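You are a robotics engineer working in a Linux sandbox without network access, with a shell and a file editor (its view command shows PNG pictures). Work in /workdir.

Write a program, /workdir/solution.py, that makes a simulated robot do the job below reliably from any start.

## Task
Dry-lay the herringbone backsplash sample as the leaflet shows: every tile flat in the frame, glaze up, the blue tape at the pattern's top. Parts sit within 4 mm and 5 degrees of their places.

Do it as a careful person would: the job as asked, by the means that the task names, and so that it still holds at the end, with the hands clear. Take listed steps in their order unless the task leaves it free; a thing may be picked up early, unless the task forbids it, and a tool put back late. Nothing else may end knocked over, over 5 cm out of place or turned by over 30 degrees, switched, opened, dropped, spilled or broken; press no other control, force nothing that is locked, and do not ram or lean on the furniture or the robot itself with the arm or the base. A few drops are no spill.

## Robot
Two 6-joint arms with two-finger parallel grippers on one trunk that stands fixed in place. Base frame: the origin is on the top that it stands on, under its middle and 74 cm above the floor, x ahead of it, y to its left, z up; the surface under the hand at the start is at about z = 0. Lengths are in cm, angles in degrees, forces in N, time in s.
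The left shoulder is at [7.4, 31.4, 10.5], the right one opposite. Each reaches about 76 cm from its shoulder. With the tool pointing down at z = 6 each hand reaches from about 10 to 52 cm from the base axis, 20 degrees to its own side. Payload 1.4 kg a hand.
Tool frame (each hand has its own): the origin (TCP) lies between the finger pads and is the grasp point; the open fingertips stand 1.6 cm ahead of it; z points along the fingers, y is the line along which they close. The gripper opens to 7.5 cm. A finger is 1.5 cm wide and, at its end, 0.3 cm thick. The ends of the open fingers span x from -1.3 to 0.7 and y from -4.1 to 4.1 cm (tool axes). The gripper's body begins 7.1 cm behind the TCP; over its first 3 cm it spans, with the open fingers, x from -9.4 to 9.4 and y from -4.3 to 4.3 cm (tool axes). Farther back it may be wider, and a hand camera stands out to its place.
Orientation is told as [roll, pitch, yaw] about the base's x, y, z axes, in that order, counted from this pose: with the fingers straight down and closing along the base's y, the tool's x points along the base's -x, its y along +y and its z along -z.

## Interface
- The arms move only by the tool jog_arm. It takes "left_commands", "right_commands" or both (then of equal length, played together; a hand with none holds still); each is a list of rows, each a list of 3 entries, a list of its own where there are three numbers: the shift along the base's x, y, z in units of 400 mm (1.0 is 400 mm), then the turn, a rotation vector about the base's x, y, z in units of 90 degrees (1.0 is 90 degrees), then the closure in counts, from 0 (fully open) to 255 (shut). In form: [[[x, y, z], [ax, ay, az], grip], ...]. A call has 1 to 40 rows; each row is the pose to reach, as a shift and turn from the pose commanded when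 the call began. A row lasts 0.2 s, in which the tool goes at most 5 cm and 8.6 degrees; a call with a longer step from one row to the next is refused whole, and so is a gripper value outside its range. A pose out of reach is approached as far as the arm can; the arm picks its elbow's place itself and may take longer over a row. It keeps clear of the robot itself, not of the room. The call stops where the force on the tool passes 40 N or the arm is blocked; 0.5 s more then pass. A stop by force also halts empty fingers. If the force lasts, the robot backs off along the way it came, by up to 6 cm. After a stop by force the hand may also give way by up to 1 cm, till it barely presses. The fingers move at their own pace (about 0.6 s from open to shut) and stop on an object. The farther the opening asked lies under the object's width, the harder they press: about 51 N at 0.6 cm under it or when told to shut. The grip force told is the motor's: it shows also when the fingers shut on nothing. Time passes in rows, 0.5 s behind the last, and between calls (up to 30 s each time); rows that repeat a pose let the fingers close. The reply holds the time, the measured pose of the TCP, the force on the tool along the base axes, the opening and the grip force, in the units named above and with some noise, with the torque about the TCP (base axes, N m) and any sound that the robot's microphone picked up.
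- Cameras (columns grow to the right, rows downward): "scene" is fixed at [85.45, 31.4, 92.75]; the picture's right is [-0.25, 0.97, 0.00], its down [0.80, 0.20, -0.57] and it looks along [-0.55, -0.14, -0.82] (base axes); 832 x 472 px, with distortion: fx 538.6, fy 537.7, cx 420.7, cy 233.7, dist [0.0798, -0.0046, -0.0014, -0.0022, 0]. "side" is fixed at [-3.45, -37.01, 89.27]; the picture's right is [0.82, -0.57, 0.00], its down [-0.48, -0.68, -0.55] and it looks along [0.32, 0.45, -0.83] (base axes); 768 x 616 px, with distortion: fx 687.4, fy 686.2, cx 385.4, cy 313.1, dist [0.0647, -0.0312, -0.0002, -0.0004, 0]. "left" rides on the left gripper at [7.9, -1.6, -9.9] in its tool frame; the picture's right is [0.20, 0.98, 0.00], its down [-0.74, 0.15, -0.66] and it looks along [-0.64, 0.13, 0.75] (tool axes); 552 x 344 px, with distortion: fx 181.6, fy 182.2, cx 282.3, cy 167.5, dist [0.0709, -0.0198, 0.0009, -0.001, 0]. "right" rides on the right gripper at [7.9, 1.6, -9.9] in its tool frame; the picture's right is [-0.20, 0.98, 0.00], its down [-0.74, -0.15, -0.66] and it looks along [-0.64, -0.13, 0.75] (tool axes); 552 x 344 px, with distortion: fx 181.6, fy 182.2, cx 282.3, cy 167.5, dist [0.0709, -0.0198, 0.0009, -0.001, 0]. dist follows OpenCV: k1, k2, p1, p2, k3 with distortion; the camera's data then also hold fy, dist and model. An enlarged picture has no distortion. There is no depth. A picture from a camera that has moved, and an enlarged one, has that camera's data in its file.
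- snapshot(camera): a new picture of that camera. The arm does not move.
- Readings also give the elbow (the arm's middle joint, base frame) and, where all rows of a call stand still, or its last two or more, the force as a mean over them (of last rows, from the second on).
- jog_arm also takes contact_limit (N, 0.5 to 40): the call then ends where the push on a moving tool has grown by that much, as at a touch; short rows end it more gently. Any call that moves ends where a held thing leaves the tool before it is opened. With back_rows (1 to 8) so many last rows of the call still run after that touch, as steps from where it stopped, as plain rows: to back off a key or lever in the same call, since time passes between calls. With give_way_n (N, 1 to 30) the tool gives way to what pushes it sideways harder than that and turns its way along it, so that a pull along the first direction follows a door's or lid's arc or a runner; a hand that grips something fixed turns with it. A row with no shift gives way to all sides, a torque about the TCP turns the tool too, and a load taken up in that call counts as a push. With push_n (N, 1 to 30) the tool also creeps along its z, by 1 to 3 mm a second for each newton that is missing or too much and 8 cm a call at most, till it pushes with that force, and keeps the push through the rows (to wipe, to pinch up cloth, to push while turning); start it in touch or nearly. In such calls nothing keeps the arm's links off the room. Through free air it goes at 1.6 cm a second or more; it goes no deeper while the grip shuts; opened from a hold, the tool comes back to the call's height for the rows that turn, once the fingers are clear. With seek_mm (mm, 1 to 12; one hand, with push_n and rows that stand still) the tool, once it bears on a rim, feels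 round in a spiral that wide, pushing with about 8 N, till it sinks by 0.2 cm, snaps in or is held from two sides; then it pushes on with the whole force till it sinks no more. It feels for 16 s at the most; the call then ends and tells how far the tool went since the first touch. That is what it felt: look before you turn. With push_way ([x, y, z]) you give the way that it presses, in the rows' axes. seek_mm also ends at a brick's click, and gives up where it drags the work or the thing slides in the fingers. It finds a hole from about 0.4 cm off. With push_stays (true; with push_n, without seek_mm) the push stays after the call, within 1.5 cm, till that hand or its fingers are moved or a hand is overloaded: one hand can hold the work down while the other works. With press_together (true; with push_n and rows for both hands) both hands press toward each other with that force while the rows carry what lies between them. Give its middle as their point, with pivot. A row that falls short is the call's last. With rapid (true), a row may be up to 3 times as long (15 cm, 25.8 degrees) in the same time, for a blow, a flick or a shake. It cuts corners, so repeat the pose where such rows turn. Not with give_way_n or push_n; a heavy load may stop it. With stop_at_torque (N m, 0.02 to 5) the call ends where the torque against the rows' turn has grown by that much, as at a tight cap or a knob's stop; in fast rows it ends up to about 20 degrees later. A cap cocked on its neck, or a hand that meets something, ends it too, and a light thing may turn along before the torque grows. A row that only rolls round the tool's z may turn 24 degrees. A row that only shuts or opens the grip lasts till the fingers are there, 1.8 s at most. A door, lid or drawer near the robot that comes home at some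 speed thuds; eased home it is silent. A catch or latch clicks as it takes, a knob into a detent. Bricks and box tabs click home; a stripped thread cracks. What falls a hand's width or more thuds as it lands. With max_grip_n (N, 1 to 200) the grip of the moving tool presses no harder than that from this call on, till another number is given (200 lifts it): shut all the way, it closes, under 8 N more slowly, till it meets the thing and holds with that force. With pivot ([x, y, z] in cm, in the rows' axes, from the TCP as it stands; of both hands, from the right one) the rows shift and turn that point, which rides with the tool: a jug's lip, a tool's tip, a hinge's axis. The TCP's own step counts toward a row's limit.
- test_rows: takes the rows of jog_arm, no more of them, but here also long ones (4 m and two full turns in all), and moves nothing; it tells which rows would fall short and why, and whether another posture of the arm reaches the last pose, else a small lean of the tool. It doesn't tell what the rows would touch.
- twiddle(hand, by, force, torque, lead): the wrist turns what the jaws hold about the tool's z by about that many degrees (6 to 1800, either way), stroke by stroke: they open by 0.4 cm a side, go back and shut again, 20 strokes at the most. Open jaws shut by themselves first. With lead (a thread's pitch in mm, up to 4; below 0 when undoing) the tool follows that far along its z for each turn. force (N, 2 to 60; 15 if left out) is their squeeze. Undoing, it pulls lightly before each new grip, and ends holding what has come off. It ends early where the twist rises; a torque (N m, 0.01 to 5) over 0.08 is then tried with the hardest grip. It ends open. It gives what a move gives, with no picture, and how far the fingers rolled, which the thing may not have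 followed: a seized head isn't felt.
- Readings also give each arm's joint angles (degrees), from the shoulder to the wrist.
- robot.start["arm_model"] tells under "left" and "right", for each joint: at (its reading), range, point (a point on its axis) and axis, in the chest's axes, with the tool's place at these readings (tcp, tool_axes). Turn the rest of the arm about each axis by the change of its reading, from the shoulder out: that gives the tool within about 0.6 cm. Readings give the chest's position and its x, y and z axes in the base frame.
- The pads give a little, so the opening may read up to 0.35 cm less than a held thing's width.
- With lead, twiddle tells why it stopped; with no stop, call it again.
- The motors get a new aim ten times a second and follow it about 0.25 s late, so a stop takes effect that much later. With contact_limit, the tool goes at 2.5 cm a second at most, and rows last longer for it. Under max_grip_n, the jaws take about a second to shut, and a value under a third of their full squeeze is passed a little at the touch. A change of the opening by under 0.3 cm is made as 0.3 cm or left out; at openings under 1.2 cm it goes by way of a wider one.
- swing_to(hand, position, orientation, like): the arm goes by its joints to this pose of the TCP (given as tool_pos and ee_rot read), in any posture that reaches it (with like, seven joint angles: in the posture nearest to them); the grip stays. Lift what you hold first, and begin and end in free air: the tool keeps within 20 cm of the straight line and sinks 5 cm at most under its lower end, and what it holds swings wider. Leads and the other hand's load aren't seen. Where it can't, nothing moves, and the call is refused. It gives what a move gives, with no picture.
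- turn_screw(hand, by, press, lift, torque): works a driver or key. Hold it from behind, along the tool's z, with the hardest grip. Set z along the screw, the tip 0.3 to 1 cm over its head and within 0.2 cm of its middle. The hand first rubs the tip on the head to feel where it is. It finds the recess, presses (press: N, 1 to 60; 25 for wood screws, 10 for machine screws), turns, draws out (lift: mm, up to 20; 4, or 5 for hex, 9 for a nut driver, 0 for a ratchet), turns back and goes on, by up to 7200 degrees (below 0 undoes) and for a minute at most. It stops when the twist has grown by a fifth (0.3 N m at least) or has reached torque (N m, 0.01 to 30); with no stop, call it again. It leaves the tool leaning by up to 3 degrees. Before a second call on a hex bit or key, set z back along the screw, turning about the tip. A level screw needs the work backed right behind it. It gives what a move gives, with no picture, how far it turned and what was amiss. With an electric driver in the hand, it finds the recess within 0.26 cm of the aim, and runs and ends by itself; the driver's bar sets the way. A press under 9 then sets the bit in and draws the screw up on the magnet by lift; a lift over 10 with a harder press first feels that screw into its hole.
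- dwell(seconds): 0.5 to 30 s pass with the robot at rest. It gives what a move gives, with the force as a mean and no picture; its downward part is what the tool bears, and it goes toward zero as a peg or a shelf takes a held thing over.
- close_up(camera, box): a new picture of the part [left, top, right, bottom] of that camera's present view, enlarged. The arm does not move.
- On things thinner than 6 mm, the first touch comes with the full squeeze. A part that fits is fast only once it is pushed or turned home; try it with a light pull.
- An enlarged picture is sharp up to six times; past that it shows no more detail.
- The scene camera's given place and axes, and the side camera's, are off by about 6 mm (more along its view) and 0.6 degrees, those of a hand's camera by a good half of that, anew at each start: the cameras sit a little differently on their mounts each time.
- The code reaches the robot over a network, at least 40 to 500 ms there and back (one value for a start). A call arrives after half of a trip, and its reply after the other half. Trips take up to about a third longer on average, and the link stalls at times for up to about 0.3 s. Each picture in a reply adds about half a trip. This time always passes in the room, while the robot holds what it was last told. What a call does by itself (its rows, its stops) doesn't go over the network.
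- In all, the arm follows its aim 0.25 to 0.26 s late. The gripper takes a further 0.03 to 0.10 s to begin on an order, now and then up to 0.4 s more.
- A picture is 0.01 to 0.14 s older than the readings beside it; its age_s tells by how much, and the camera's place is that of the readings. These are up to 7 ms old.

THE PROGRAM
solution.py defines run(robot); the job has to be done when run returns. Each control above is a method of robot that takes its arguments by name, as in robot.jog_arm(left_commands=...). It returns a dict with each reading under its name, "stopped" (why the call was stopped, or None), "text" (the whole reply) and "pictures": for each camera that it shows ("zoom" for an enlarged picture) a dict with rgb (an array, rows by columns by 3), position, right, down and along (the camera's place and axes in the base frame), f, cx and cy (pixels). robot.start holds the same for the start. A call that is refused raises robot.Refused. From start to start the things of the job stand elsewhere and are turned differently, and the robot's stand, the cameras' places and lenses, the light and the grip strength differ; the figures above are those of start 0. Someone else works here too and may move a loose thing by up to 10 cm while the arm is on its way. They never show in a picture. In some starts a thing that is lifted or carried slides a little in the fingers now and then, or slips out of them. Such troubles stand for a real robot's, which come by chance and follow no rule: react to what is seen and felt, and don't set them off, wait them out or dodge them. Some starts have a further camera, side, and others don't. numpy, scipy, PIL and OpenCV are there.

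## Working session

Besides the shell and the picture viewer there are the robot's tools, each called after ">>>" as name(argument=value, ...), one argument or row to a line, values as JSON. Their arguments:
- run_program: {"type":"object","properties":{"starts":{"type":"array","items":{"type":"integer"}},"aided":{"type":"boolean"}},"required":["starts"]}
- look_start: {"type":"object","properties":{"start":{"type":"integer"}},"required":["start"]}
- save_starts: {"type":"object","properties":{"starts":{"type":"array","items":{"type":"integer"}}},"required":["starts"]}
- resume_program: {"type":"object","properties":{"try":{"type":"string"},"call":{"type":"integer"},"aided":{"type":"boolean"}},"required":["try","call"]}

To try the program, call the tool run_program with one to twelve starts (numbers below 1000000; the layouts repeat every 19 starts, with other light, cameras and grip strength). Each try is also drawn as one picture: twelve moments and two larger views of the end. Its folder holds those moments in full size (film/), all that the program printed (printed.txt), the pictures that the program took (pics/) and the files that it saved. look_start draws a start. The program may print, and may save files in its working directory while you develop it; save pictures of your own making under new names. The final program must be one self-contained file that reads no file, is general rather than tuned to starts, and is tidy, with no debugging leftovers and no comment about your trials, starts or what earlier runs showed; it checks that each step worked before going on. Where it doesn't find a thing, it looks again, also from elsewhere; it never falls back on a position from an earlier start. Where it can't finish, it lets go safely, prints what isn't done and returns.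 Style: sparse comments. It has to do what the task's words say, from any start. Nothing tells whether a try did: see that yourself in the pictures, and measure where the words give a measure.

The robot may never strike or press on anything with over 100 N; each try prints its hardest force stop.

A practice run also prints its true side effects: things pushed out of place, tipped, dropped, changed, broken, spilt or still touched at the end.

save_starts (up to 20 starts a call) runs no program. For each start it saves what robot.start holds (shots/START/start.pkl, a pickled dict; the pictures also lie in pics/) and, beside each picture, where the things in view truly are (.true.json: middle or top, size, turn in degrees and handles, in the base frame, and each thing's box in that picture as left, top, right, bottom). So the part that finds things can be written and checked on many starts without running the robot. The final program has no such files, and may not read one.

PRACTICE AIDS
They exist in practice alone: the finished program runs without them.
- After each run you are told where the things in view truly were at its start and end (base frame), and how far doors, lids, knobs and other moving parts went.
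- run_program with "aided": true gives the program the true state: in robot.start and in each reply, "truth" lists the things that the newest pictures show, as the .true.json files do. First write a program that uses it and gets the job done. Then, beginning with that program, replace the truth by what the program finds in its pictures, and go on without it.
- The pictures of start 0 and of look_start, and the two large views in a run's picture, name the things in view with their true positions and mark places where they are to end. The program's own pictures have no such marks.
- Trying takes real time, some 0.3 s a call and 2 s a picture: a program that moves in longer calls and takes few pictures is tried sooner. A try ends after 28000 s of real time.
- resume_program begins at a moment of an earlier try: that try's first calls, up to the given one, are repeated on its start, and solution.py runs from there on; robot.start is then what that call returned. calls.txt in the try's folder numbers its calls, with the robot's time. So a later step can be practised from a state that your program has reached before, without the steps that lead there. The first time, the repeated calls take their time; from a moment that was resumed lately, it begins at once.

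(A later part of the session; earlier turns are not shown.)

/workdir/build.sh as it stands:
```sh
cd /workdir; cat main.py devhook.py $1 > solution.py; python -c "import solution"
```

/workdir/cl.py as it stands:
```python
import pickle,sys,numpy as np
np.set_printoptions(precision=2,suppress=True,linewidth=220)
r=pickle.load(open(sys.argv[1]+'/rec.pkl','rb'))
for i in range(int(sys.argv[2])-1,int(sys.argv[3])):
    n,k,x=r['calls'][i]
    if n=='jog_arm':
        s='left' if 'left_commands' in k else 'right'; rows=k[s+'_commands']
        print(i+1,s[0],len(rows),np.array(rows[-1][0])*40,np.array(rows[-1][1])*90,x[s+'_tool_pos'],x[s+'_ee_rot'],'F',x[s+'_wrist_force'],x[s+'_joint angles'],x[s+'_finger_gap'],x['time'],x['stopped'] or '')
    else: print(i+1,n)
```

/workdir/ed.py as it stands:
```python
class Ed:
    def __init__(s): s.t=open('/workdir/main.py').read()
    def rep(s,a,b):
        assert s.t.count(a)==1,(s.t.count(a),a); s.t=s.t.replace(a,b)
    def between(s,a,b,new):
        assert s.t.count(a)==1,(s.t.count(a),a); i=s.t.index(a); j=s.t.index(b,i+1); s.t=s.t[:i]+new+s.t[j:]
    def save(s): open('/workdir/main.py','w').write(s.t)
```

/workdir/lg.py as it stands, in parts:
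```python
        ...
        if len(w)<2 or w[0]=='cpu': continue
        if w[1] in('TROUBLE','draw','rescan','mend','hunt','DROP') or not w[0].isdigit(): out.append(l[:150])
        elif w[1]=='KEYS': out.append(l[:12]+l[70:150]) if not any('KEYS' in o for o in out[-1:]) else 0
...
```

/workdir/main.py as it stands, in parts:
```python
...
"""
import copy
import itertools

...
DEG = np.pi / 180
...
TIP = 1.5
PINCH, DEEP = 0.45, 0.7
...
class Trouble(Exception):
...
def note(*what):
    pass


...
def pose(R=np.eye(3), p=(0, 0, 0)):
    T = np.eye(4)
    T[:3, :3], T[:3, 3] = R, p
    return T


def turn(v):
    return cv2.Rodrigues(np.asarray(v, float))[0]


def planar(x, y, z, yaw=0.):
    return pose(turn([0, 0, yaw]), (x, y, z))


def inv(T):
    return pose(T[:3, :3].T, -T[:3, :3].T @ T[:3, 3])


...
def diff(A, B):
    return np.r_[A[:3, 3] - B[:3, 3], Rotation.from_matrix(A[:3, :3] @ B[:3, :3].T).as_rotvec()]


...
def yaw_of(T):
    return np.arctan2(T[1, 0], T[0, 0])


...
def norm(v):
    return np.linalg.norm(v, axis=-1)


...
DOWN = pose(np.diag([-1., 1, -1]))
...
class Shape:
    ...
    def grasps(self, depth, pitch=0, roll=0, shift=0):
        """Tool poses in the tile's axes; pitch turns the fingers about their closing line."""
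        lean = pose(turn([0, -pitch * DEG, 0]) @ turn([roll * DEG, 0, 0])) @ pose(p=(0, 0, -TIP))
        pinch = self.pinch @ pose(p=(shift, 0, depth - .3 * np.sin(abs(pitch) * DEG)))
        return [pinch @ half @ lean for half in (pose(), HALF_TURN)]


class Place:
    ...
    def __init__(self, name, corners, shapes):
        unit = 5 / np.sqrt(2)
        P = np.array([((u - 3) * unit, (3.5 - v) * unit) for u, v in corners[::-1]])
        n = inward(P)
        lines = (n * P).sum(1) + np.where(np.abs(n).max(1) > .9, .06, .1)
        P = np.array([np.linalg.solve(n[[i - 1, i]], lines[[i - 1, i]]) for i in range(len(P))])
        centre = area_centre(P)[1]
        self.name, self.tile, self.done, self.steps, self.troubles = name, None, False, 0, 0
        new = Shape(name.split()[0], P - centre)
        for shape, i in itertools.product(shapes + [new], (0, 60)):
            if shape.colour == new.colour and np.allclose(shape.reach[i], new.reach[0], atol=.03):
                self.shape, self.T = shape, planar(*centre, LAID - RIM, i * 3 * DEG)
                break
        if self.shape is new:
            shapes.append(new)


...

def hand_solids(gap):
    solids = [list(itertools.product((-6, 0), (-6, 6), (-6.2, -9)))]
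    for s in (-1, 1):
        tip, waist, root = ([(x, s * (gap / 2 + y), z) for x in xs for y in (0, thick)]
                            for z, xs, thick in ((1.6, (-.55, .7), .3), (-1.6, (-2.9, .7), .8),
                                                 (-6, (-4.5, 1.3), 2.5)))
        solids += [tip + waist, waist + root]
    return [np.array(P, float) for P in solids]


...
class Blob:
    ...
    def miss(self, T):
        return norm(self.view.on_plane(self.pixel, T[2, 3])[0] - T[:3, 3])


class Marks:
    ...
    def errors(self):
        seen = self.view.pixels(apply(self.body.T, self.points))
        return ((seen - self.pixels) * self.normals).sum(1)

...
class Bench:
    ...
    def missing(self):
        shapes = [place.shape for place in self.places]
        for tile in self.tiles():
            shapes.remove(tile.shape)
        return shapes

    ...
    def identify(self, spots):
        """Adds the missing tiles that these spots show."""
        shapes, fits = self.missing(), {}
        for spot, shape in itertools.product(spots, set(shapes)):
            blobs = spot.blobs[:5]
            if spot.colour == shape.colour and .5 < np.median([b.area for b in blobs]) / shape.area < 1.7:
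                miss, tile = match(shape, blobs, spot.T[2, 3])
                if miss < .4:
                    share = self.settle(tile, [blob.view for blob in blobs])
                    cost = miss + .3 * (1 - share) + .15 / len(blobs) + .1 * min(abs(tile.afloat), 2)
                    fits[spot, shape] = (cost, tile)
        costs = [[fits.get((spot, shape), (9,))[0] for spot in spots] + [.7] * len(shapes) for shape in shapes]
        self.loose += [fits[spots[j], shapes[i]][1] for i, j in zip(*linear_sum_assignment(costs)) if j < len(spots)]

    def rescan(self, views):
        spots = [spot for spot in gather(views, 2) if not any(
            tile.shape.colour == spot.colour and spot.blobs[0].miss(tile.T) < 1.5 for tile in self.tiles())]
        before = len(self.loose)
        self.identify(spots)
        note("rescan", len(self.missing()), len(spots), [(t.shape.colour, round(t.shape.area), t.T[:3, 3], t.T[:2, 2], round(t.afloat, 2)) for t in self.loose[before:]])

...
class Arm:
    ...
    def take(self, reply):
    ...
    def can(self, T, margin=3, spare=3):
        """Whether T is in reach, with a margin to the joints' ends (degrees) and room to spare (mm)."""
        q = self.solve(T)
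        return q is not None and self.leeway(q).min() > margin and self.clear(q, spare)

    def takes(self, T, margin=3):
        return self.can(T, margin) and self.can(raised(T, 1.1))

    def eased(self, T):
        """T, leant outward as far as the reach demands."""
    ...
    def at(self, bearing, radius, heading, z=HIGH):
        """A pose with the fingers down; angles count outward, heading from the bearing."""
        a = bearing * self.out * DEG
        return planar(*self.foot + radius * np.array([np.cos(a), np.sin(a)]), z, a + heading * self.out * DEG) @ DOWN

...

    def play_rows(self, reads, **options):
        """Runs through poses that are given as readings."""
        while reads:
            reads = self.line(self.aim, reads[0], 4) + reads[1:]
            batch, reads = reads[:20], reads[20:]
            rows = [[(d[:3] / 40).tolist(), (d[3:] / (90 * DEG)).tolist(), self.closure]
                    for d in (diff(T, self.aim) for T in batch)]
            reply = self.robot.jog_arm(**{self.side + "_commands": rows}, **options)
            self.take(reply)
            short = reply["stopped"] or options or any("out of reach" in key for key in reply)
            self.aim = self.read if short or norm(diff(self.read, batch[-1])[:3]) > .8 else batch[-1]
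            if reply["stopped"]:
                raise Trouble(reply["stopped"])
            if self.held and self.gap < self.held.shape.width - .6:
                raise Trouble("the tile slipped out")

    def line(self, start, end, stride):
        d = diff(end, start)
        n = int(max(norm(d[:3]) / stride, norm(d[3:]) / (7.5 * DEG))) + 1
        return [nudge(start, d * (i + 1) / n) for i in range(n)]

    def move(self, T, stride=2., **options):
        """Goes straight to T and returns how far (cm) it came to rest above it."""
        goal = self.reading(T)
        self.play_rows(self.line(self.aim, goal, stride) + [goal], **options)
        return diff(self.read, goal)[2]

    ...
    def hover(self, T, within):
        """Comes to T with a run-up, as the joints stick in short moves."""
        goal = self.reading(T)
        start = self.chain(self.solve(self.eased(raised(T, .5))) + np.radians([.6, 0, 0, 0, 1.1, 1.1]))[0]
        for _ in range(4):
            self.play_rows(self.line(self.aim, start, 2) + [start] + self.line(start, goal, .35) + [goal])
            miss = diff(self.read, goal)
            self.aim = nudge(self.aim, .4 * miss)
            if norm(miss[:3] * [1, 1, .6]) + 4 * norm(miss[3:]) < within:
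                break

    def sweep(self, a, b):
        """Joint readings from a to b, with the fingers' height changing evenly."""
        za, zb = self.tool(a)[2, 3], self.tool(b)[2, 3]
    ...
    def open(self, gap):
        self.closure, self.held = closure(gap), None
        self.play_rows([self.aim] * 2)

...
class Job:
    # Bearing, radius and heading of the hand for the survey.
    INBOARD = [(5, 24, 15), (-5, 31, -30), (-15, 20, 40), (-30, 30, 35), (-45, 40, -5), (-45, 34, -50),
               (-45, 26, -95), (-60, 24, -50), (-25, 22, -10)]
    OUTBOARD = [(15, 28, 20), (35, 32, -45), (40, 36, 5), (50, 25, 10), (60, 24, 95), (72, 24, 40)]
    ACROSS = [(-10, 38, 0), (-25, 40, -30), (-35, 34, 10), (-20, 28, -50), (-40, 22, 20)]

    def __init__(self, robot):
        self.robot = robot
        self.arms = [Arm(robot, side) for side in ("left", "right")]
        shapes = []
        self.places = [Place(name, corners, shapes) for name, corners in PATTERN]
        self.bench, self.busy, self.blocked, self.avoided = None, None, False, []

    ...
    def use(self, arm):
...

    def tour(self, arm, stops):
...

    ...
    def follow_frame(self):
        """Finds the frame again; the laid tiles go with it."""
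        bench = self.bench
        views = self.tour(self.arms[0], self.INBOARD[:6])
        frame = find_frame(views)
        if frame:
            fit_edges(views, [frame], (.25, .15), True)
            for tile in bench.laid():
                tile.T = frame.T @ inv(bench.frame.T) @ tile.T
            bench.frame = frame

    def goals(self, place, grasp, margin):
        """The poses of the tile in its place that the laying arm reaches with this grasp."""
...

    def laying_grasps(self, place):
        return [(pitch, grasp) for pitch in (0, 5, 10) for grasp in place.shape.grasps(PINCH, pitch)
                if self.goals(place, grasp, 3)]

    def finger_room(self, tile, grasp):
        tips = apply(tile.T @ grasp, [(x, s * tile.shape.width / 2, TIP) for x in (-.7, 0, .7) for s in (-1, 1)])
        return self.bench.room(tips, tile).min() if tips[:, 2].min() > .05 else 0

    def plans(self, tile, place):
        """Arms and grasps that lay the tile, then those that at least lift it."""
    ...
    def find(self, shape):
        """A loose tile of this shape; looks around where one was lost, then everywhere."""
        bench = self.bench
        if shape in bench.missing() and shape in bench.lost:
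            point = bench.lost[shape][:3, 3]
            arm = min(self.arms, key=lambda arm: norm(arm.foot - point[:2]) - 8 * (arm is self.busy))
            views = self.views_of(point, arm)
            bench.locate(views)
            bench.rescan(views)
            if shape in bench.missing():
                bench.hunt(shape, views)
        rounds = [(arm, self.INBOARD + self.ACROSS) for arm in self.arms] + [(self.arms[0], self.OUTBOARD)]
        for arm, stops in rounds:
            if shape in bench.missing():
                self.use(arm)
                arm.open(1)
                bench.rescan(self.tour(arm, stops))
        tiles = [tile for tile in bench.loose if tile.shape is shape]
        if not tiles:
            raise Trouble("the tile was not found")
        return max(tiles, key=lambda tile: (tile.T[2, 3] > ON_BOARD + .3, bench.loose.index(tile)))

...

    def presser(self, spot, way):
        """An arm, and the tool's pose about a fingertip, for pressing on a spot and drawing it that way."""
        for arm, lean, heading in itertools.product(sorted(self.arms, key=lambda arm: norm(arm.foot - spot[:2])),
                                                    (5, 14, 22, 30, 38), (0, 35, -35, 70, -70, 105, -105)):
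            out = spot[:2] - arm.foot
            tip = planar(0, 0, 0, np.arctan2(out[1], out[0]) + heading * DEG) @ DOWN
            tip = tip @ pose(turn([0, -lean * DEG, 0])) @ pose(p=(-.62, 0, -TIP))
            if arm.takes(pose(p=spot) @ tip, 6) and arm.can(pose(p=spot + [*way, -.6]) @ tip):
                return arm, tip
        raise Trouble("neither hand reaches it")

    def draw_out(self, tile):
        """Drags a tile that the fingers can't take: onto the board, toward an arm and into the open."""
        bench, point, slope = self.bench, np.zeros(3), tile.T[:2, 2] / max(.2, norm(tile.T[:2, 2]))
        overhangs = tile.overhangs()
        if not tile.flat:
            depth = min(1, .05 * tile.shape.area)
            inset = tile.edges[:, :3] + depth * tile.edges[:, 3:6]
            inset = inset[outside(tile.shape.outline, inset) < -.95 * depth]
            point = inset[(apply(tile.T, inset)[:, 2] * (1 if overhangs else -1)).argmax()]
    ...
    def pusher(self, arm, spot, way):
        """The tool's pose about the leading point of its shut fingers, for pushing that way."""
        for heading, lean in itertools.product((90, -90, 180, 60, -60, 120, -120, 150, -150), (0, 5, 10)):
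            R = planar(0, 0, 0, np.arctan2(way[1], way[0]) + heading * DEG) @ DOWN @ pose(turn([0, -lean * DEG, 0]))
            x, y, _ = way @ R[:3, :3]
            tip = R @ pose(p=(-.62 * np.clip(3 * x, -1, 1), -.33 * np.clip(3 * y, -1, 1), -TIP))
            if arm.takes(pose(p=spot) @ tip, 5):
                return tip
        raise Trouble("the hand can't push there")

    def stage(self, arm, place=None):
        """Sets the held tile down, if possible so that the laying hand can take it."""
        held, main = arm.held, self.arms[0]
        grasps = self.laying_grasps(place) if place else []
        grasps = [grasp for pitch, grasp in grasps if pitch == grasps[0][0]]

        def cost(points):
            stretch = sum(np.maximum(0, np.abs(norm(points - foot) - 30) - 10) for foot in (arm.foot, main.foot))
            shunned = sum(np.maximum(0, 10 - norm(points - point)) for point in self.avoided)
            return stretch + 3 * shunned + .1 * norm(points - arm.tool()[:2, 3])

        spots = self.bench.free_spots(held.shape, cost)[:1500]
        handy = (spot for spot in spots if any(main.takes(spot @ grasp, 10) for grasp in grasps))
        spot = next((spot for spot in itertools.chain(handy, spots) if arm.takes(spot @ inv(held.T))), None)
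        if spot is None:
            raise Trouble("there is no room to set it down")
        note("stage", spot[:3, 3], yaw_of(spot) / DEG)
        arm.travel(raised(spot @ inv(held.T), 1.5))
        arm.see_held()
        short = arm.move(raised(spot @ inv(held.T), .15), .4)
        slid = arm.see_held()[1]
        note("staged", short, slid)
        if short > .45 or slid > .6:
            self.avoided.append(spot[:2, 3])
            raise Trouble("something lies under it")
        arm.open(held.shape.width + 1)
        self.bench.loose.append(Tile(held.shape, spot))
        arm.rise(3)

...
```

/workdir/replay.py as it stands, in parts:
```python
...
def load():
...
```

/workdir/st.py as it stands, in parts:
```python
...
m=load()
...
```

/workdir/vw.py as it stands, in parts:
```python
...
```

```bash
cd /workdir && python - <<'EOF'
from ed import Ed
e=Ed()
e.rep('import copy\n','import contextlib\nimport copy\n')
e.between('''    def play_rows(self, reads, **options):''','''    def line(self''','''    def play_rows(self, reads):
        """Runs through poses that are given as readings."""
        while reads:
            reads = self.line(self.aim, reads[0], 4) + reads[1:]
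            batch, reads = reads[:20], reads[20:]
            rows = [[(d[:3] / 40).tolist(), (d[3:] / (90 * DEG)).tolist(), self.closure]
                    for d in (diff(T, self.aim) for T in batch)]
            reply = self.robot.jog_arm(**{self.side + "_commands": rows})
            self.take(reply)
            self.aim = self.read if reply["stopped"] else batch[-1]
            if reply["stopped"]:
                raise Trouble(reply["stopped"])
            if any("out of reach" in key for key in reply) or norm(diff(self.read, self.aim)[:3]) > .8:
                self.stay(*(reply[self.side + key] for key in ("_tool_pos", "_ee_rot", "_joint angles")))
            if self.held and self.gap < self.held.shape.width - .6:
                raise Trouble("the tile slipped out")

    def stay(self, position, orientation, joints):
        """Makes the pose where the arm has got to its commanded one."""
        note("STAY", self.side, diff(self.read, self.aim) * [1, 1, 1, 57, 57, 57], np.degrees(self.q))
        self.aim = self.read
        with contextlib.suppress(self.robot.Refused):
            self.take(self.robot.swing_to(hand=self.side, position=position, orientation=orientation, like=joints))

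''')
e.rep('def move(self, T, stride=2., **options):','def move(self, T, stride=2.):')
e.rep('+ [goal], **options)','+ [goal])')
e.rep('''            if norm(miss[:3] * [1, 1, .6]) + 4 * norm(miss[3:]) < within:
                break
''','''            if norm(miss[:3] * [1, 1, .6]) + 4 * norm(miss[3:]) < within:
                return
        if norm(miss[:3]) > .4:
            raise Trouble("the arm didn't get there")
''')
# stops
e.between('''    INBOARD = [''','''    def __init__(self, robot):
        self.robot = robot
        self.arms''','''    INBOARD = [(5, 24, 15), (-5, 31, -30), (0, 19, -100), (-15, 20, 40), (-30, 30, 35), (-45, 40, -5),
               (-45, 34, -50), (-45, 26, -95), (-60, 24, -50), (-25, 22, -10)]
    OUTBOARD = [(15, 28, 20), (18, 40, 25), (35, 32, -45), (32, 42, -20), (48, 38, 5), (50, 25, 10),
                (60, 24, 95), (72, 24, 40)]
    ACROSS = [(-10, 38, 0), (-25, 42, -30), (-35, 42, 20), (-50, 44, 15), (-20, 28, -50), (-40, 22, 20)]

''')
e.rep('''        self.bench, self.busy, self.blocked, self.avoided = None, None, False, []''','''        self.bench, self.busy, self.blocked = None, None, False''')
e.rep('''        self.name, self.tile, self.done, self.steps, self.troubles = name, None, False, 0, 0
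''','''        self.name, self.tile, self.done = name, None, False
        self.steps, self.troubles, self.stopovers = 0, 0, []
''')
e.rep('''for point in self.avoided)''','''for point in stopovers)''')
e.rep('''        grasps = self.laying_grasps(place) if place else []
''','''        grasps, stopovers = (self.laying_grasps(place), place.stopovers) if place else ([], [])
''')
e.rep('''            self.avoided.append(spot[:2, 3])
''','')
e.rep('''        note("stage", spot[:3, 3], yaw_of(spot) / DEG)
''','''        note("stage", spot[:3, 3], yaw_of(spot) / DEG)
        stopovers.append(spot[:2, 3])
''')
e.between('''    def laying_grasps(self, place):''','''    def finger_room''','''    def laying_grasps(self, place):
        for margin, shift in itertools.product((3, 1), place.shape.shifts):
            grasps = [(pitch, grasp) for pitch in (0, 5, 10) for grasp in place.shape.grasps(PINCH, pitch, 0, shift)
                      if self.goals(place, grasp, margin)]
            if grasps:
                return grasps
        raise Trouble("the hand doesn't reach the place")

''')
e.between('''        rounds = [(arm, self.INBOARD + self.ACROSS)''','''        tiles = [tile for tile in bench.loose if tile.shape is shape]''','''        rounds = [(arm, self.ACROSS) for arm in self.arms] + [(self.arms[0], self.OUTBOARD)]
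        for arm, stops in rounds + [(arm, self.INBOARD) for arm in self.arms]:
            if shape in bench.missing():
                self.use(arm)
                arm.open(1)
                stops = np.array(stops) + self.random.uniform(-1, 1, (len(stops), 3)) * [6, 2, 25]
                bench.rescan(self.tour(arm, [stop for stop in stops if arm.can(arm.eased(arm.at(*stop)), 1)]))
''')
e.rep('''        self.bench, self.busy, self.blocked = None, None, False''','''        self.bench, self.busy, self.blocked = None, None, False
        self.random = np.random.default_rng(0)''')
e.between('''                    cost = miss + .3''','''        self.loose += [fits''','''                    cost = miss + .3 * (1 - share) + .15 / len(blobs) + .1 * min(abs(tile.afloat), 2)
                    fits[spot, shape] = ((cost - .7) * min(len(blobs), 3), tile)
        costs = [[fits.get((spot, shape), (9,))[0] for spot in spots] + [0] * len(shapes) for shape in shapes]
''')
e.between('''    def presser(self, spot, way):''','''    def draw_out''','''    def presser(self, spot, way):
        """An arm, and the tool's pose about a fingertip, for pressing on a spot and drawing it that way."""
        for arm, (pitch, lean), heading in itertools.product(
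                sorted(self.arms, key=lambda arm: norm(arm.foot - spot[:2])),
                ((5, 0), (14, 0), (5, 10), (22, 0), (5, 20), (30, 0), (38, 0)), (0, 35, -35, 70, -70, 105, -105)):
            out = spot[:2] - arm.foot
            R = planar(0, 0, 0, np.arctan2(out[1], out[0])) @ pitched(lean) @ planar(0, 0, 0, heading * DEG)
            tip = about_tip(R @ DOWN @ pitched(-pitch), (0, 0, -1))
            if arm.takes(pose(p=spot) @ tip, 6) and arm.can(pose(p=spot + [*way, -.6]) @ tip):
                return arm, tip
        raise Trouble("neither hand reaches it")

''')
e.between('''            R = planar(0, 0, 0, np.arctan2(way[1], way[0]) + heading * DEG) @ DOWN''','''            if arm.takes(pose(p=spot) @ tip, 5):''','''            tip = about_tip(planar(0, 0, 0, np.arctan2(way[1], way[0]) + heading * DEG) @ DOWN @ pitched(-lean), way)
''')
e.rep('''def inv(T):''','''def pitched(degrees):
    return pose(turn([0, degrees * DEG, 0]))


def inv(T):''')
e.rep('''def hand_solids(gap):''','''def about_tip(T, way):
    """A tool pose, moved so that the point of the shut fingers that leads this way takes its place."""
    x, y, _ = np.clip(12 * np.dot(way, T[:3, :3]), -1, 1)
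    return T @ pose(p=(-.62 * x, -.33 * y, -TIP))


def hand_solids(gap):''')
e.rep('''        lean = pose(turn([0, -pitch * DEG, 0]) @ turn([roll * DEG, 0, 0])) @ pose(p=(0, 0, -TIP))''','''        lean = pitched(-pitch) @ pose(turn([roll * DEG, 0, 0])) @ pose(p=(0, 0, -TIP))''')
e.rep('''        views = self.tour(self.arms[0], self.INBOARD[:6])''','''        views = self.tour(self.arms[0], self.INBOARD[:7])''')
e.save()
EOF
sed -i "s/'hunt','DROP')/'hunt','DROP','STAY')/" lg.py
cat > t_dir.py <<'EOF'
import numpy as np, main as m
np.set_printoptions(precision=2,suppress=True)
print('finger dir for lean 20, bearing 0:',(m.pitched(20)@m.DOWN)[:3,2],' pitch 20:',(m.DOWN@m.pitched(-20))[:3,2])
EOF
python t_dir.py
```

```text
finger dir for lean 20, bearing 0: [-0.34  0.   -0.94]  pitch 20: [ 0.34  0.   -0.94]
```

```bash
cd /workdir && sh build.sh && python st.py runs/019_start0 | head -0; python -m pyflakes main.py 2>/dev/null
```

```text
Exception ignored on flushing sys.stdout:
BrokenPipeError: [Errno 32] Broken pipe
```

>>> run_program(
  starts=[0,7,9,20,23,24],
  aided=true,
)

```text
start 0: the program ran to its end; ended at 902 s after 540 calls; force stops 0; side effects: none; picture: runs/023_start0/film.png
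truly, at the start (base frame, cm): tile sample frame middle [29.5, 19.5, 2.1], turned -90.0 degrees; white triangle tile middle [23.1, 60.5, 1.4], turned -31.0 degrees; teal triangle tile middle [48.9, 53.1, 0.9], turned -140.0 degrees; teal cut tile middle [35.3, -20.6, 1.4], turned 140.0 degrees; white cut tile middle [33.5, 42.7, 1.4], turned -90.0 degrees; teal cut tile middle [33.5, -2.4, 1.4], turned -90.0 degrees; teal cut tile middle [41.5, 0.1, 1.4], turned -90.0 degrees; white whole tile middle [25.5, 42.7, 1.4], turned -90.0 degrees; teal cut tile middle [15.3, 43.4, 1.4], turned 55.0 degrees; teal cut tile middle [46.4, -11.7, 1.4], turned -98.0 degrees; white whole tile middle [25.5, -3.7, 1.4], turned -90.0 degrees; teal cut tile middle [13.7, -2.0, 1.4], turned -149.0 degrees; white cut tile middle [41.5, 40.2, 1.4], turned -90.0 degrees; teal triangle tile middle [14.2, -16.3, 1.4], turned 153.0 degrees; teal triangle tile middle [37.1, 57.4, 1.4], turned 107.0 degrees; tile parts board middle [29.5, 19.5, 0.5], turned -90.0 degrees
truly, at the end (base frame, cm): tile sample frame middle [29.5, 19.5, 2.1], turned -90.0 degrees; white triangle tile middle [41.9, 14.3, 3.0], turned 45.0 degrees; teal triangle tile middle [18.6, 10.2, 3.0], turned 135.0 degrees; teal cut tile middle [38.8, 10.2, 3.0], turned -45.0 degrees; white cut tile middle [38.3, 17.8, 3.0], turned 45.0 degrees; teal cut tile middle [28.8, 27.4, 3.0], turned -45.0 degrees; teal cut tile middle [25.3, 9.8, 3.0], turned -45.0 degrees; white whole tile middle [24.2, 17.8, 3.0], turned -135.0 degrees; teal cut tile middle [35.8, 27.4, 3.0], turned -45.0 degrees; teal cut tile middle [32.2, 9.8, 3.0], turned -45.0 degrees; white whole tile middle [31.4, 17.8, 3.0], turned 45.0 degrees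; teal cut tile middle [22.1, 27.0, 3.0], turned -45.0 degrees; white cut tile middle [18.9, 19.4, 3.0], turned 45.0 degrees; teal triangle tile middle [40.6, 28.8, 3.0], turned -45.0 degrees; teal triangle tile middle [17.2, 24.9, 3.0], turned -45.0 degrees; tile parts board middle [29.5, 19.5, 0.5], turned -90.0 degrees
Every tile is laid and checked.

start 7: the program ran to its end; ended at 1181 s after 618 calls; force stops 0; side effects: none; picture: runs/023_start7/film.png
truly, at the start (base frame, cm): tile sample frame middle [34.5, 14.5, 2.1], turned -90.0 degrees; white triangle tile middle [19.0, 55.0, 1.4], turned -19.0 degrees; teal triangle tile middle [49.6, 46.4, 1.4], turned -165.0 degrees; teal cut tile middle [36.9, -27.3, 1.4], turned -114.0 degrees; white cut tile middle [38.5, 37.7, 1.4], turned -90.0 degrees; teal cut tile middle [38.5, -7.4, 1.4], turned -90.0 degrees; teal cut tile middle [46.5, -4.9, 1.4], turned -90.0 degrees; white whole tile middle [30.5, 37.7, 1.4], turned -90.0 degrees; teal cut tile middle [16.7, 37.3, 1.3], turned -80.0 degrees; teal cut tile middle [49.8, -16.2, 1.4], turned -144.0 degrees; white whole tile middle [30.5, -8.7, 1.4], turned -90.0 degrees; teal cut tile middle [22.5, -6.8, 1.4], turned -90.0 degrees; white cut tile middle [46.5, 35.2, 1.4], turned -90.0 degrees; teal triangle tile middle [20.9, -24.8, 1.4], turned -79.0 degrees; teal triangle tile middle [37.2, 58.2, 1.4], turned -153.0 degrees; tile parts board middle [34.5, 14.5, 0.5], turned -90.0 degrees
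truly, at the end (base frame, cm): tile sample frame middle [34.5, 14.5, 2.1], turned -90.0 degrees; white triangle tile middle [46.9, 9.3, 3.0], turned 45.0 degrees; teal triangle tile middle [45.5, 23.7, 3.0], turned -45.0 degrees; teal cut tile middle [43.8, 5.3, 3.0], turned -46.0 degrees; white cut tile middle [43.4, 12.7, 3.0], turned 45.0 degrees; teal cut tile middle [33.8, 22.3, 3.0], turned -45.0 degrees; teal cut tile middle [30.2, 4.7, 3.0], turned -45.0 degrees; white whole tile middle [36.3, 12.7, 3.0], turned 44.0 degrees; teal cut tile middle [40.8, 22.4, 3.0], turned -45.0 degrees; teal cut tile middle [37.2, 4.8, 3.0], turned -45.0 degrees; white whole tile middle [29.2, 12.8, 3.0], turned 45.0 degrees; teal cut tile middle [27.0, 22.0, 3.0], turned -45.0 degrees; white cut tile middle [23.9, 14.5, 3.0], turned 45.0 degrees; teal triangle tile middle [23.7, 5.2, 3.0], turned 135.0 degrees; teal triangle tile middle [22.2, 19.9, 3.0], turned -45.0 degrees; tile parts board middle [34.5, 14.5, 0.5], turned -90.0 degrees
Every tile is laid and checked.

start 9: the program ran to its end; ended at 835 s after 554 calls; force stops 0; side effects: none; picture: runs/023_start9/film.png
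truly, at the start (base frame, cm): tile sample frame middle [34.5, -25.5, 2.1], turned -90.0 degrees; white triangle tile middle [29.4, 18.0, 1.4], turned 107.0 degrees; teal triangle tile middle [54.2, 11.1, 0.8], turned -147.0 degrees; teal cut tile middle [38.5, -59.7, 1.4], turned -90.0 degrees; white cut tile middle [38.5, -2.3, 1.4], turned -90.0 degrees; teal cut tile middle [38.5, -47.4, 1.4], turned -90.0 degrees; teal cut tile middle [46.5, -44.9, 1.4], turned -90.0 degrees; white whole tile middle [30.5, -2.3, 1.4], turned -90.0 degrees; teal cut tile middle [22.5, -3.6, 1.4], turned -90.0 degrees; teal cut tile middle [48.1, -56.9, 1.4], turned -125.0 degrees; white whole tile middle [30.5, -48.7, 1.4], turned -90.0 degrees; teal cut tile middle [19.1, -45.5, 1.4], turned -47.0 degrees; white cut tile middle [46.5, -4.8, 1.4], turned -90.0 degrees; teal triangle tile middle [18.2, -62.5, 1.4], turned 27.0 degrees; teal triangle tile middle [40.6, 15.7, 1.4], turned 104.0 degrees; black bar pull middle [23.0, 55.0, 8.5], turned -95.0 degrees
truly, at the end (base frame, cm): tile sample frame middle [34.5, -25.5, 2.1], turned -90.0 degrees; white triangle tile middle [46.9, -30.8, 3.0], turned 45.0 degrees; teal triangle tile middle [45.5, -16.2, 3.0], turned -45.0 degrees; teal cut tile middle [43.7, -34.8, 3.0], turned -45.0 degrees; white cut tile middle [43.3, -27.2, 3.0], turned 45.0 degrees; teal cut tile middle [40.7, -17.5, 3.0], turned -45.0 degrees; teal cut tile middle [37.2, -35.3, 3.0], turned -45.0 degrees; white whole tile middle [36.4, -27.2, 3.0], turned -135.0 degrees; teal cut tile middle [33.6, -17.6, 3.0], turned -45.0 degrees; teal cut tile middle [30.2, -35.3, 3.0], turned -45.0 degrees; white whole tile middle [29.3, -27.2, 3.0], turned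 45.0 degrees; teal cut tile middle [27.0, -18.0, 3.0], turned -45.0 degrees; white cut tile middle [24.0, -25.4, 3.0], turned 45.0 degrees; teal triangle tile middle [23.6, -34.9, 3.0], turned 135.0 degrees; teal triangle tile middle [22.3, -20.2, 3.0], turned -45.0 degrees; black bar pull middle [23.0, 55.0, 8.5], turned -95.0 degrees
Every tile is laid and checked.

start 20: the program ran to its end; ended at 904 s after 537 calls; force stops 0; side effects: none; picture: runs/023_start20/film.png
truly, at the start (base frame, cm): tile sample frame middle [34.5, 14.5, 2.1], turned -90.0 degrees; white triangle tile middle [24.2, 58.6, 1.4], turned 60.0 degrees; teal triangle tile middle [53.9, 48.3, 0.9], turned -114.0 degrees; teal cut tile middle [40.3, -27.1, 1.4], turned 9.0 degrees; white cut tile middle [38.5, 37.7, 1.4], turned -90.0 degrees; teal cut tile middle [38.5, -7.4, 1.4], turned -90.0 degrees; teal cut tile middle [46.5, -4.9, 1.4], turned -90.0 degrees; white whole tile middle [30.5, 37.7, 1.4], turned -90.0 degrees; teal cut tile middle [17.7, 37.1, 1.4], turned -67.0 degrees; teal cut tile middle [46.5, -15.3, 1.4], turned -90.0 degrees; white whole tile middle [30.5, -8.7, 1.4], turned -90.0 degrees; teal cut tile middle [22.5, -6.8, 1.4], turned -90.0 degrees; white cut tile middle [46.5, 35.2, 1.4], turned -90.0 degrees; teal triangle tile middle [18.5, -21.7, 1.4], turned 91.0 degrees; teal triangle tile middle [43.6, 52.7, 1.4], turned 135.0 degrees; tile parts board middle [34.5, 14.5, 0.5], turned -90.0 degrees
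truly, at the end (base frame, cm): tile sample frame middle [34.5, 14.5, 2.1], turned -90.0 degrees; white triangle tile middle [46.9, 9.2, 3.0], turned 45.0 degrees; teal triangle tile middle [23.7, 5.3, 3.0], turned 135.0 degrees; teal cut tile middle [43.7, 5.3, 3.0], turned -45.0 degrees; white cut tile middle [43.3, 12.7, 3.0], turned 44.0 degrees; teal cut tile middle [33.7, 22.4, 3.0], turned -45.0 degrees; teal cut tile middle [30.2, 4.7, 3.0], turned -45.0 degrees; white whole tile middle [36.3, 12.9, 3.0], turned -136.0 degrees; teal cut tile middle [40.9, 22.4, 3.0], turned -45.0 degrees; teal cut tile middle [37.1, 4.8, 3.0], turned -45.0 degrees; white whole tile middle [29.2, 12.9, 3.0], turned 45.0 degrees; teal cut tile middle [27.0, 22.1, 3.0], turned -45.0 degrees; white cut tile middle [23.9, 14.4, 3.0], turned 45.0 degrees; teal triangle tile middle [45.5, 23.8, 3.0], turned -45.0 degrees; teal triangle tile middle [22.2, 19.8, 3.0], turned -45.0 degrees; tile parts board middle [34.5, 14.5, 0.5], turned -90.0 degrees
Every tile is laid and checked.

start 23: the program ran to its end; ended at 947 s after 568 calls; force stops 0; side effects: none; picture: runs/023_start23/film.png
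truly, at the start (base frame, cm): tile sample frame middle [33.5, -25.3, 2.1], turned -89.0 degrees; white triangle tile middle [24.6, 19.1, 1.4], turned 125.0 degrees; teal triangle tile middle [46.1, 11.5, 1.4], turned -122.0 degrees; teal cut tile middle [36.3, -66.8, 1.4], turned -178.0 degrees; white cut tile middle [37.2, -2.1, 1.4], turned -89.0 degrees; teal cut tile middle [37.8, -47.1, 1.4], turned -89.0 degrees; teal cut tile middle [45.8, -44.5, 1.4], turned -89.0 degrees; white whole tile middle [29.2, -2.1, 1.4], turned -89.0 degrees; teal cut tile middle [21.2, -3.5, 1.4], turned -89.0 degrees; teal cut tile middle [45.9, -55.0, 1.4], turned -89.0 degrees; white whole tile middle [29.8, -48.6, 1.4], turned -89.0 degrees; teal cut tile middle [18.5, -42.5, 1.4], turned -3.0 degrees; white cut tile middle [45.3, -4.5, 1.4], turned -89.0 degrees; teal triangle tile middle [19.0, -66.5, 1.4], turned 127.0 degrees; teal triangle tile middle [37.1, 10.8, 1.4], turned -89.0 degrees; black bar pull middle [23.0, 55.0, 8.5], turned -95.0 degrees
truly, at the end (base frame, cm): tile sample frame middle [33.5, -25.3, 2.1], turned -89.0 degrees; white triangle tile middle [45.8, -30.3, 3.0], turned 46.0 degrees; teal triangle tile middle [44.4, -15.9, 3.0], turned -45.0 degrees; teal cut tile middle [42.8, -34.4, 3.0], turned -44.0 degrees; white cut tile middle [42.4, -26.9, 3.0], turned 46.0 degrees; teal cut tile middle [32.5, -17.5, 3.0], turned -45.0 degrees; teal cut tile middle [29.0, -35.0, 3.0], turned -45.0 degrees; white whole tile middle [28.1, -27.2, 3.0], turned -134.0 degrees; teal cut tile middle [39.6, -17.4, 3.0], turned -45.0 degrees; teal cut tile middle [36.2, -35.0, 3.0], turned -44.0 degrees; white whole tile middle [35.3, -27.2, 3.0], turned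 46.0 degrees; teal cut tile middle [25.8, -17.9, 3.0], turned -45.0 degrees; white cut tile middle [23.0, -25.4, 3.0], turned 46.0 degrees; teal triangle tile middle [22.6, -34.8, 3.0], turned 136.0 degrees; teal triangle tile middle [21.1, -20.2, 3.0], turned -44.0 degrees; black bar pull middle [23.0, 55.0, 8.5], turned -95.0 degrees
Every tile is laid and checked.

start 24: the program ran to its end; ended at 1062 s after 673 calls; force stops 0; side effects: none; picture: runs/023_start24/film.png
truly, at the start (base frame, cm): tile sample frame middle [34.5, 14.5, 2.1], turned -90.0 degrees; white triangle tile middle [21.6, 58.3, 1.5], turned -87.0 degrees; teal triangle tile middle [53.3, 51.0, 1.0], turned -112.0 degrees; teal cut tile middle [38.5, -19.7, 1.4], turned -90.0 degrees; white cut tile middle [38.5, 37.7, 1.4], turned -90.0 degrees; teal cut tile middle [38.5, -7.4, 1.4], turned -90.0 degrees; teal cut tile middle [46.5, -4.9, 1.4], turned -90.0 degrees; white whole tile middle [30.5, 37.7, 1.4], turned -90.0 degrees; teal cut tile middle [20.1, 35.9, 1.4], turned -124.0 degrees; teal cut tile middle [46.5, -15.3, 1.4], turned -90.0 degrees; white whole tile middle [30.5, -8.7, 1.4], turned -90.0 degrees; teal cut tile middle [15.3, -2.2, 1.1], turned -103.0 degrees; white cut tile middle [46.5, 35.2, 1.4], turned -90.0 degrees; teal triangle tile middle [23.7, -23.7, 1.4], turned 41.0 degrees; teal triangle tile middle [37.4, 59.4, 1.4], turned -130.0 degrees; tile parts board middle [34.5, 14.5, 0.5], turned -90.0 degrees
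truly, at the end (base frame, cm): tile sample frame middle [34.5, 14.5, 2.1], turned -90.0 degrees; white triangle tile middle [46.9, 9.3, 3.0], turned 45.0 degrees; teal triangle tile middle [45.6, 23.8, 3.0], turned -45.0 degrees; teal cut tile middle [43.8, 5.3, 3.0], turned -45.0 degrees; white cut tile middle [43.4, 12.9, 3.0], turned 45.0 degrees; teal cut tile middle [33.7, 22.5, 3.0], turned -45.0 degrees; teal cut tile middle [37.2, 4.8, 3.0], turned -45.0 degrees; white whole tile middle [36.3, 12.9, 3.0], turned 45.0 degrees; teal cut tile middle [40.9, 22.5, 3.0], turned -45.0 degrees; teal cut tile middle [30.2, 4.7, 3.0], turned -45.0 degrees; white whole tile middle [29.2, 12.9, 3.0], turned -135.0 degrees; teal cut tile middle [27.1, 22.1, 3.0], turned -45.0 degrees; white cut tile middle [23.8, 14.4, 3.0], turned 45.0 degrees; teal triangle tile middle [23.6, 5.2, 3.0], turned 135.0 degrees; teal triangle tile middle [22.2, 19.9, 3.0], turned -45.0 degrees; tile parts board middle [34.5, 14.5, 0.5], turned -90.0 degrees
Every tile is laid and checked.
```

```bash
cd /workdir && cp main.py old/main_023.py && python lg.py 023 12
```

```text
===== runs/023_start0 L0 OK maxerr 0.25 maxyaw 0 calls 540  . stagings 4 att 02110210011100
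  74 survey 14 1.0, 1.0, 1.0] afloat 0.73
  461 draw True [48.74 53.6   1.47] [ 0.28 -0.03] [47.06 52.93  1.95] [46.77 52.96  1.9 ] [-5.31 -1.42]
  482 rescan 0 1 [('teal', 13, array([44.11, 52.42,  1.99]), array([0., 0.]), (0.19))]
===== runs/023_start7 L7 OK maxerr 0.25 maxyaw 1 calls 618  . stagings 5 att 12100200311102
  74 survey 14 1.0, 1.0, 1.0] afloat 0.83
  233 draw True [16.62 36.2   1.79] [-0.23  0.  ] [18.78 32.71  2.31] [19.06 32.7   1.9 ] [5.31 1.42]
  243 STAY left [-1.06 -0.45  0.03 -1.4   2.09 -0.68] [-26.17 -21.22 141.02  55.53  92.27  55.84]
  245 STAY left [-0.85 -0.48  0.06 -1.06  1.69 -0.41] [-24.69 -16.97 138.23  53.64  92.45  57.58]
  257 rescan 0 1 [('teal', 47, array([19.74, 35.62,  1.91]), array([0., 0.]), (-0.0))]
  575 mend True [25.83  5.59  2.78] [-0.71 -0.71 -0.  ] 0.13 0.03
===== runs/023_start9 L9 OK maxerr 0.19 maxyaw 0 calls 554  . stagings 6 att 10011110120100
  73 survey 14 1.0, 1.0, 1.0] afloat 0.74
  94 draw True [54.01 11.68  1.43] [ 0.24 -0.05] [52.25 11.21  1.85] [52.01 11.26  1.9 ] [-5.31  1.42]
  107 STAY left [ 0.83 -0.21  0.09 -0.96 -1.86 -0.49] [23.38 37.71 73.99 52.81 90.73  0.46]
  119 rescan 0 1 [('teal', 13, array([49.68, 12.96,  1.93]), array([-0.,  0.]), (0.04))]
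===== runs/023_start20 L1 OK maxerr 0.27 maxyaw 1 calls 537  . stagings 5 att 12000100011102
  74 survey 14 1.0, 1.0, 0.99] afloat 0.73
  455 draw True [53.43 48.59  1.5 ] [0.27 0.09] [52.26 47.21  1.97] [51.98 47.11  1.9 ] [-5.31 -1.42]
  478 rescan 0 1 [('teal', 13, array([49.15, 47.15,  1.98]), array([0., 0.]), (0.24))]
===== runs/023_start23 L4 OK maxerr 0.23 maxyaw 1 calls 568  . stagings 6 att 11111011201001
  73 survey 14 1.0, 1.0, 1.0] afloat 1.02
===== runs/023_start24 L5 OK maxerr 0.22 maxyaw 0 calls 673  . stagings 8 att 12010013202200
  74 survey 14 1.0, 1.0, 1.0] afloat 0.83
  97 TROUBLE it is no longer there
  110 rescan 0 3 [('teal', 22, array([21.91, -2.02,  1.82]), array([ 0., -0.]), (-0.18))]
  137 draw True [52.87 51.15  1.67] [0.29 0.01] [51.73 49.71  2.03] [51.41 49.71  1.9 ] [-5.31 -1.42]
  156 rescan 0 1 [('teal', 13, array([48.36, 49.91,  1.98]), array([-0.,  0.]), (0.14))]
  196 draw True [22.38 59.29  1.59] [0.02 0.47] [23.4  57.81  2.36] [23.38 57.19  1.9 ] [ 2.75 -4.76]
  215 rescan 0 1 [('white', 11, array([24.77, 54.85,  1.88]), array([ 0., -0.]), (-0.05))]
  486 draw True [14.97 -2.95  1.51] [-0.17  0.  ] [16.88 -1.35  1.83] [17.05 -1.35  1.9 ] [ 4.76 -2.75]
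  510 rescan 0 1 [('teal', 46, array([18.77, -4.45,  1.91]), array([ 0., -0.]), (0.01))]
```

```bash
cd /workdir && cat > t_agg.py <<'EOF'
import sys,glob,pickle,numpy as np,tr
rows=[]
for d in sorted(sum([glob.glob('runs/'+a+'*') for a in sys.argv[1:]],[])):
    r=pickle.load(open(d+'/rec.pkl','rb'))
    T=[c[2]['truth'] for c in r['calls'][-2:] if c[2].get('truth')]
    if not T: continue
    E=tr.errors(max(T,key=len))
    if all(e is not None and np.hypot(*e[0])<1 for e in E): rows.append([e[0] for e in E])
R=np.array(rows); print(len(R),'runs')
for i,p in enumerate(tr.PL): print('%-26s'%p.name,R[:,i].mean(0),R[:,i].std(0),np.hypot(*R[:,i].T).max().round(2))
EOF
python t_agg.py 023 019; python cl.py runs/023_start7 238 247 | cut -c1-200; python cl.py runs/023_start9 104 109 | cut -c1-200; grep -h stroked runs/023*/log.txt
```

```text
9 runs
teal top right corner      [-0.05  0.06] [0.06 0.04] 0.15
teal top left corner       [-0.01  0.  ] [0.08 0.06] 0.19
white top triangle         [0.05 0.07] [0.06 0.05] 0.14
teal upper right           [ 0.02 -0.03] [0.08 0.04] 0.16
teal upper left            [ 0.06 -0.01] [0.09 0.06] 0.2
white top                  [0.02 0.08] [0.06 0.06] 0.22
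teal lower right           [ 0.07 -0.07] [0.15 0.06] 0.25
teal middle left           [ 0.06 -0.03] [0.08 0.05] 0.2
white upper whole          [0.04 0.04] [0.09 0.11] 0.21
white bottom               [-0.02 -0.08] [0.07 0.09] 0.23
teal lower left            [-0. -0.] [0.09 0.06] 0.22
white lower whole          [-0.    0.09] [0.07 0.06] 0.17
teal bottom triangle       [0.01 0.02] [0.05 0.06] 0.13
teal bottom right corner   [ 0.15 -0.05] [0.1  0.07] 0.28
238 close_up
239 l 6 [-0.23 -3.02 -3.81] [-0.78 -0.16  0.02] [18.97, 33.72, 6.37] [-4.5, -6.2, 83.0] F [-0.2, 0.8, 0.6] [-28.2, -33.3, 0.0, 141.3, 64.7, 92.5, 54.3] 0.0 464.6 
240 close_up
241 l 5 [-0.02  0.15 -1.4 ] [ 0.06  0.01 -0.16] [18.94, 33.9, 4.98] [-4.1, -6.6, 82.8] F [-0.7, 0.1, 0.3] [-28.4, -32.5, 0.0, 144.2, 61.1, 92.9, 54.0] 0.0 467.0 
242 l 5 [-0.01  0.04 -0.01] [-0.08 -0.1   0.02] [18.9, 33.95, 4.96] [-4.3, -6.5, 82.8] F [-0.2, -0.4, 0.8] [-28.9, -32.7, 0.0, 144.3, 61.0, 92.6, 53.5] 0.0 468.9 
243 l 20 [ 3.98  0.94 -1.13] [-0.31 -0.12  0.19] [21.84, 34.47, 3.86] [-2.6, -4.5, 82.2] F [-2.6, -1.8, 3.1] [-26.1, -21.2, 0.0, 141.0, 55.5, 92.3, 55.9] 0.0 473.8 
244 swing_to
245 l 7 [ 2.75  0.87 -0.04] [ 1.31 -2.14  0.68] [23.74, 34.86, 3.88] [-3.0, -4.8, 82.5] F [-2.9, 0.2, 5.2] [-24.7, -17.0, 0.0, 138.2, 53.6, 92.5, 57.6] 0.0 477.1 
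246 swing_to
247 l 5 [-0.02  0.01  3.03] [0.01 0.1  0.01] [23.74, 34.9, 6.98] [-2.9, -4.7, 82.6] F [-0.6, 0.1, -1.5] [-24.8, -18.7, 0.0, 132.1, 61.6, 92.5, 57.6] 0.0 480.1 
104 l 5 [ 0.06 -0.01  0.02] [-0.1  -0.11 -0.03] [52.32, 10.94, 4.04] [0.7, -13.7, -22.5] F [-2.3, 0.2, -0.7] [22.6, 54.9, 0.0, 42.6, 68.8, 90.8, 0.2] 0.0 174.9 
105 l 5 [-0.01 -0.01  0.04] [0.06 0.08 0.03] [52.3, 10.83, 4.16] [1.0, -13.5, -22.3] F [8.1, -3.0, 1.1] [22.8, 55.6, 0.0, 41.1, 69.8, 91.1, 0.5] 0.0 176.5 
106 l 20 [-4.1   1.14 -0.65] [-0.06  0.08 -0.08] [48.72, 11.91, 3.63] [0.4, -14.7, -22.9] F [3.7, -1.7, 0.8] [23.1, 41.4, 0.0, 67.7, 56.3, 90.5, 0.2] 0.0 181.1 
107 l 6 [-1.38  0.38 -0.01] [ 0.    0.01 -0.  ] [47.65, 12.18, 3.57] [0.6, -15.5, -22.9] F [4.7, -0.2, 3.9] [23.4, 37.7, 0.0, 74.0, 52.8, 90.7, 0.5] 0.0 182.8 
108 swing_to
109 l 5 [0.06 0.06 3.04] [ 0.15 -0.39 -0.02] [47.76, 12.28, 6.47] [0.8, -15.5, -22.9] F [-1.3, -0.1, -1.4] [23.3, 37.2, 0.0, 68.3, 59.1, 91.0, 0.4] 0.0 185.2 
471 stroked [4.2 1.5 2.8] [0.47 0.17 0.14]
466 stroked [4.6 1.8 1.4] [0.28 0.02 0.1 ]
145 stroked [6.7 2.2 2. ] [0.73 0.17 0.15]
204 stroked [0.2 4.2 5.4] [-0.36  0.6   0.09]
499 stroked [-3.1 -0.4  2.7] [-0.44  0.31  0.08]
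246 stroked [-0.4  1.7 -0.9] [-0.87 -0.45  0.08]
582 stroked [ 0.3  1.5 13.3] [0.27 0.33 0.49]
108 stroked [ 4.2 -1.3  1.3] [ 0.91 -0.18  0.13]
```

```bash
cd /workdir && awk '$1>=545 && $1<=605' runs/023_start7/log.txt | grep -v " held \| locate " | cut -c1-170; python vw.py runs/023_start7 570 574 578 585 587 589
```

```text
546 settle 1.0 True 0.26 [20.52 -6.91  1.93] [0. 0.] [-0.06 -0.02  0.02 -0.02  0.02 -0.09]
549 grip left 3.48 3.57 52.0 short 0.04
553 steer [-0.01  0.08  2.25 -0.19 -0.08 -0.47] 0.1 slid 0.01 F 0.8
553 shift [ 0.04  0.    0.   -0.   -0.    0.  ]
555 steer [ 0.05 -0.09  1.39  0.06 -0.12 -0.13] 0.1 slid 0.0 F 0.6
558 steer [ 0.07  0.05  1.37 -0.07 -0.06 -0.15] 0.1 slid 0.01 F 1.0
560 steer [ 0.03  0.02  1.3  -0.11 -0.13 -0.05] 0.04 slid 0.01 F 1.5
562 steer [ 0.09 -0.01  0.51 -0.19 -0.24 -0.01] 0.09 slid 0.03 F 1.2
562 release 2 0.51 [-1.8  0.2  1.2]
565 LAID teal bottom right corner 1 1.0 [ 0.28 -0.09] 0.31 [-0.06 -0.03 -0.04]
575 LAID teal bottom right corner 3 1.0 [ 0.25 -0.07] 0.27 [0.06 0.07 0.05]
575 mend True [25.83  5.59  2.78] [-0.71 -0.71 -0.  ] 0.13 0.03
582 stroked [ 0.3  1.5 13.3] [0.27 0.33 0.49]
593 LAID teal bottom right corner 3 1.0 [ 0.25 -0.07] 0.27 [0.07 0.06 0.05]
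```

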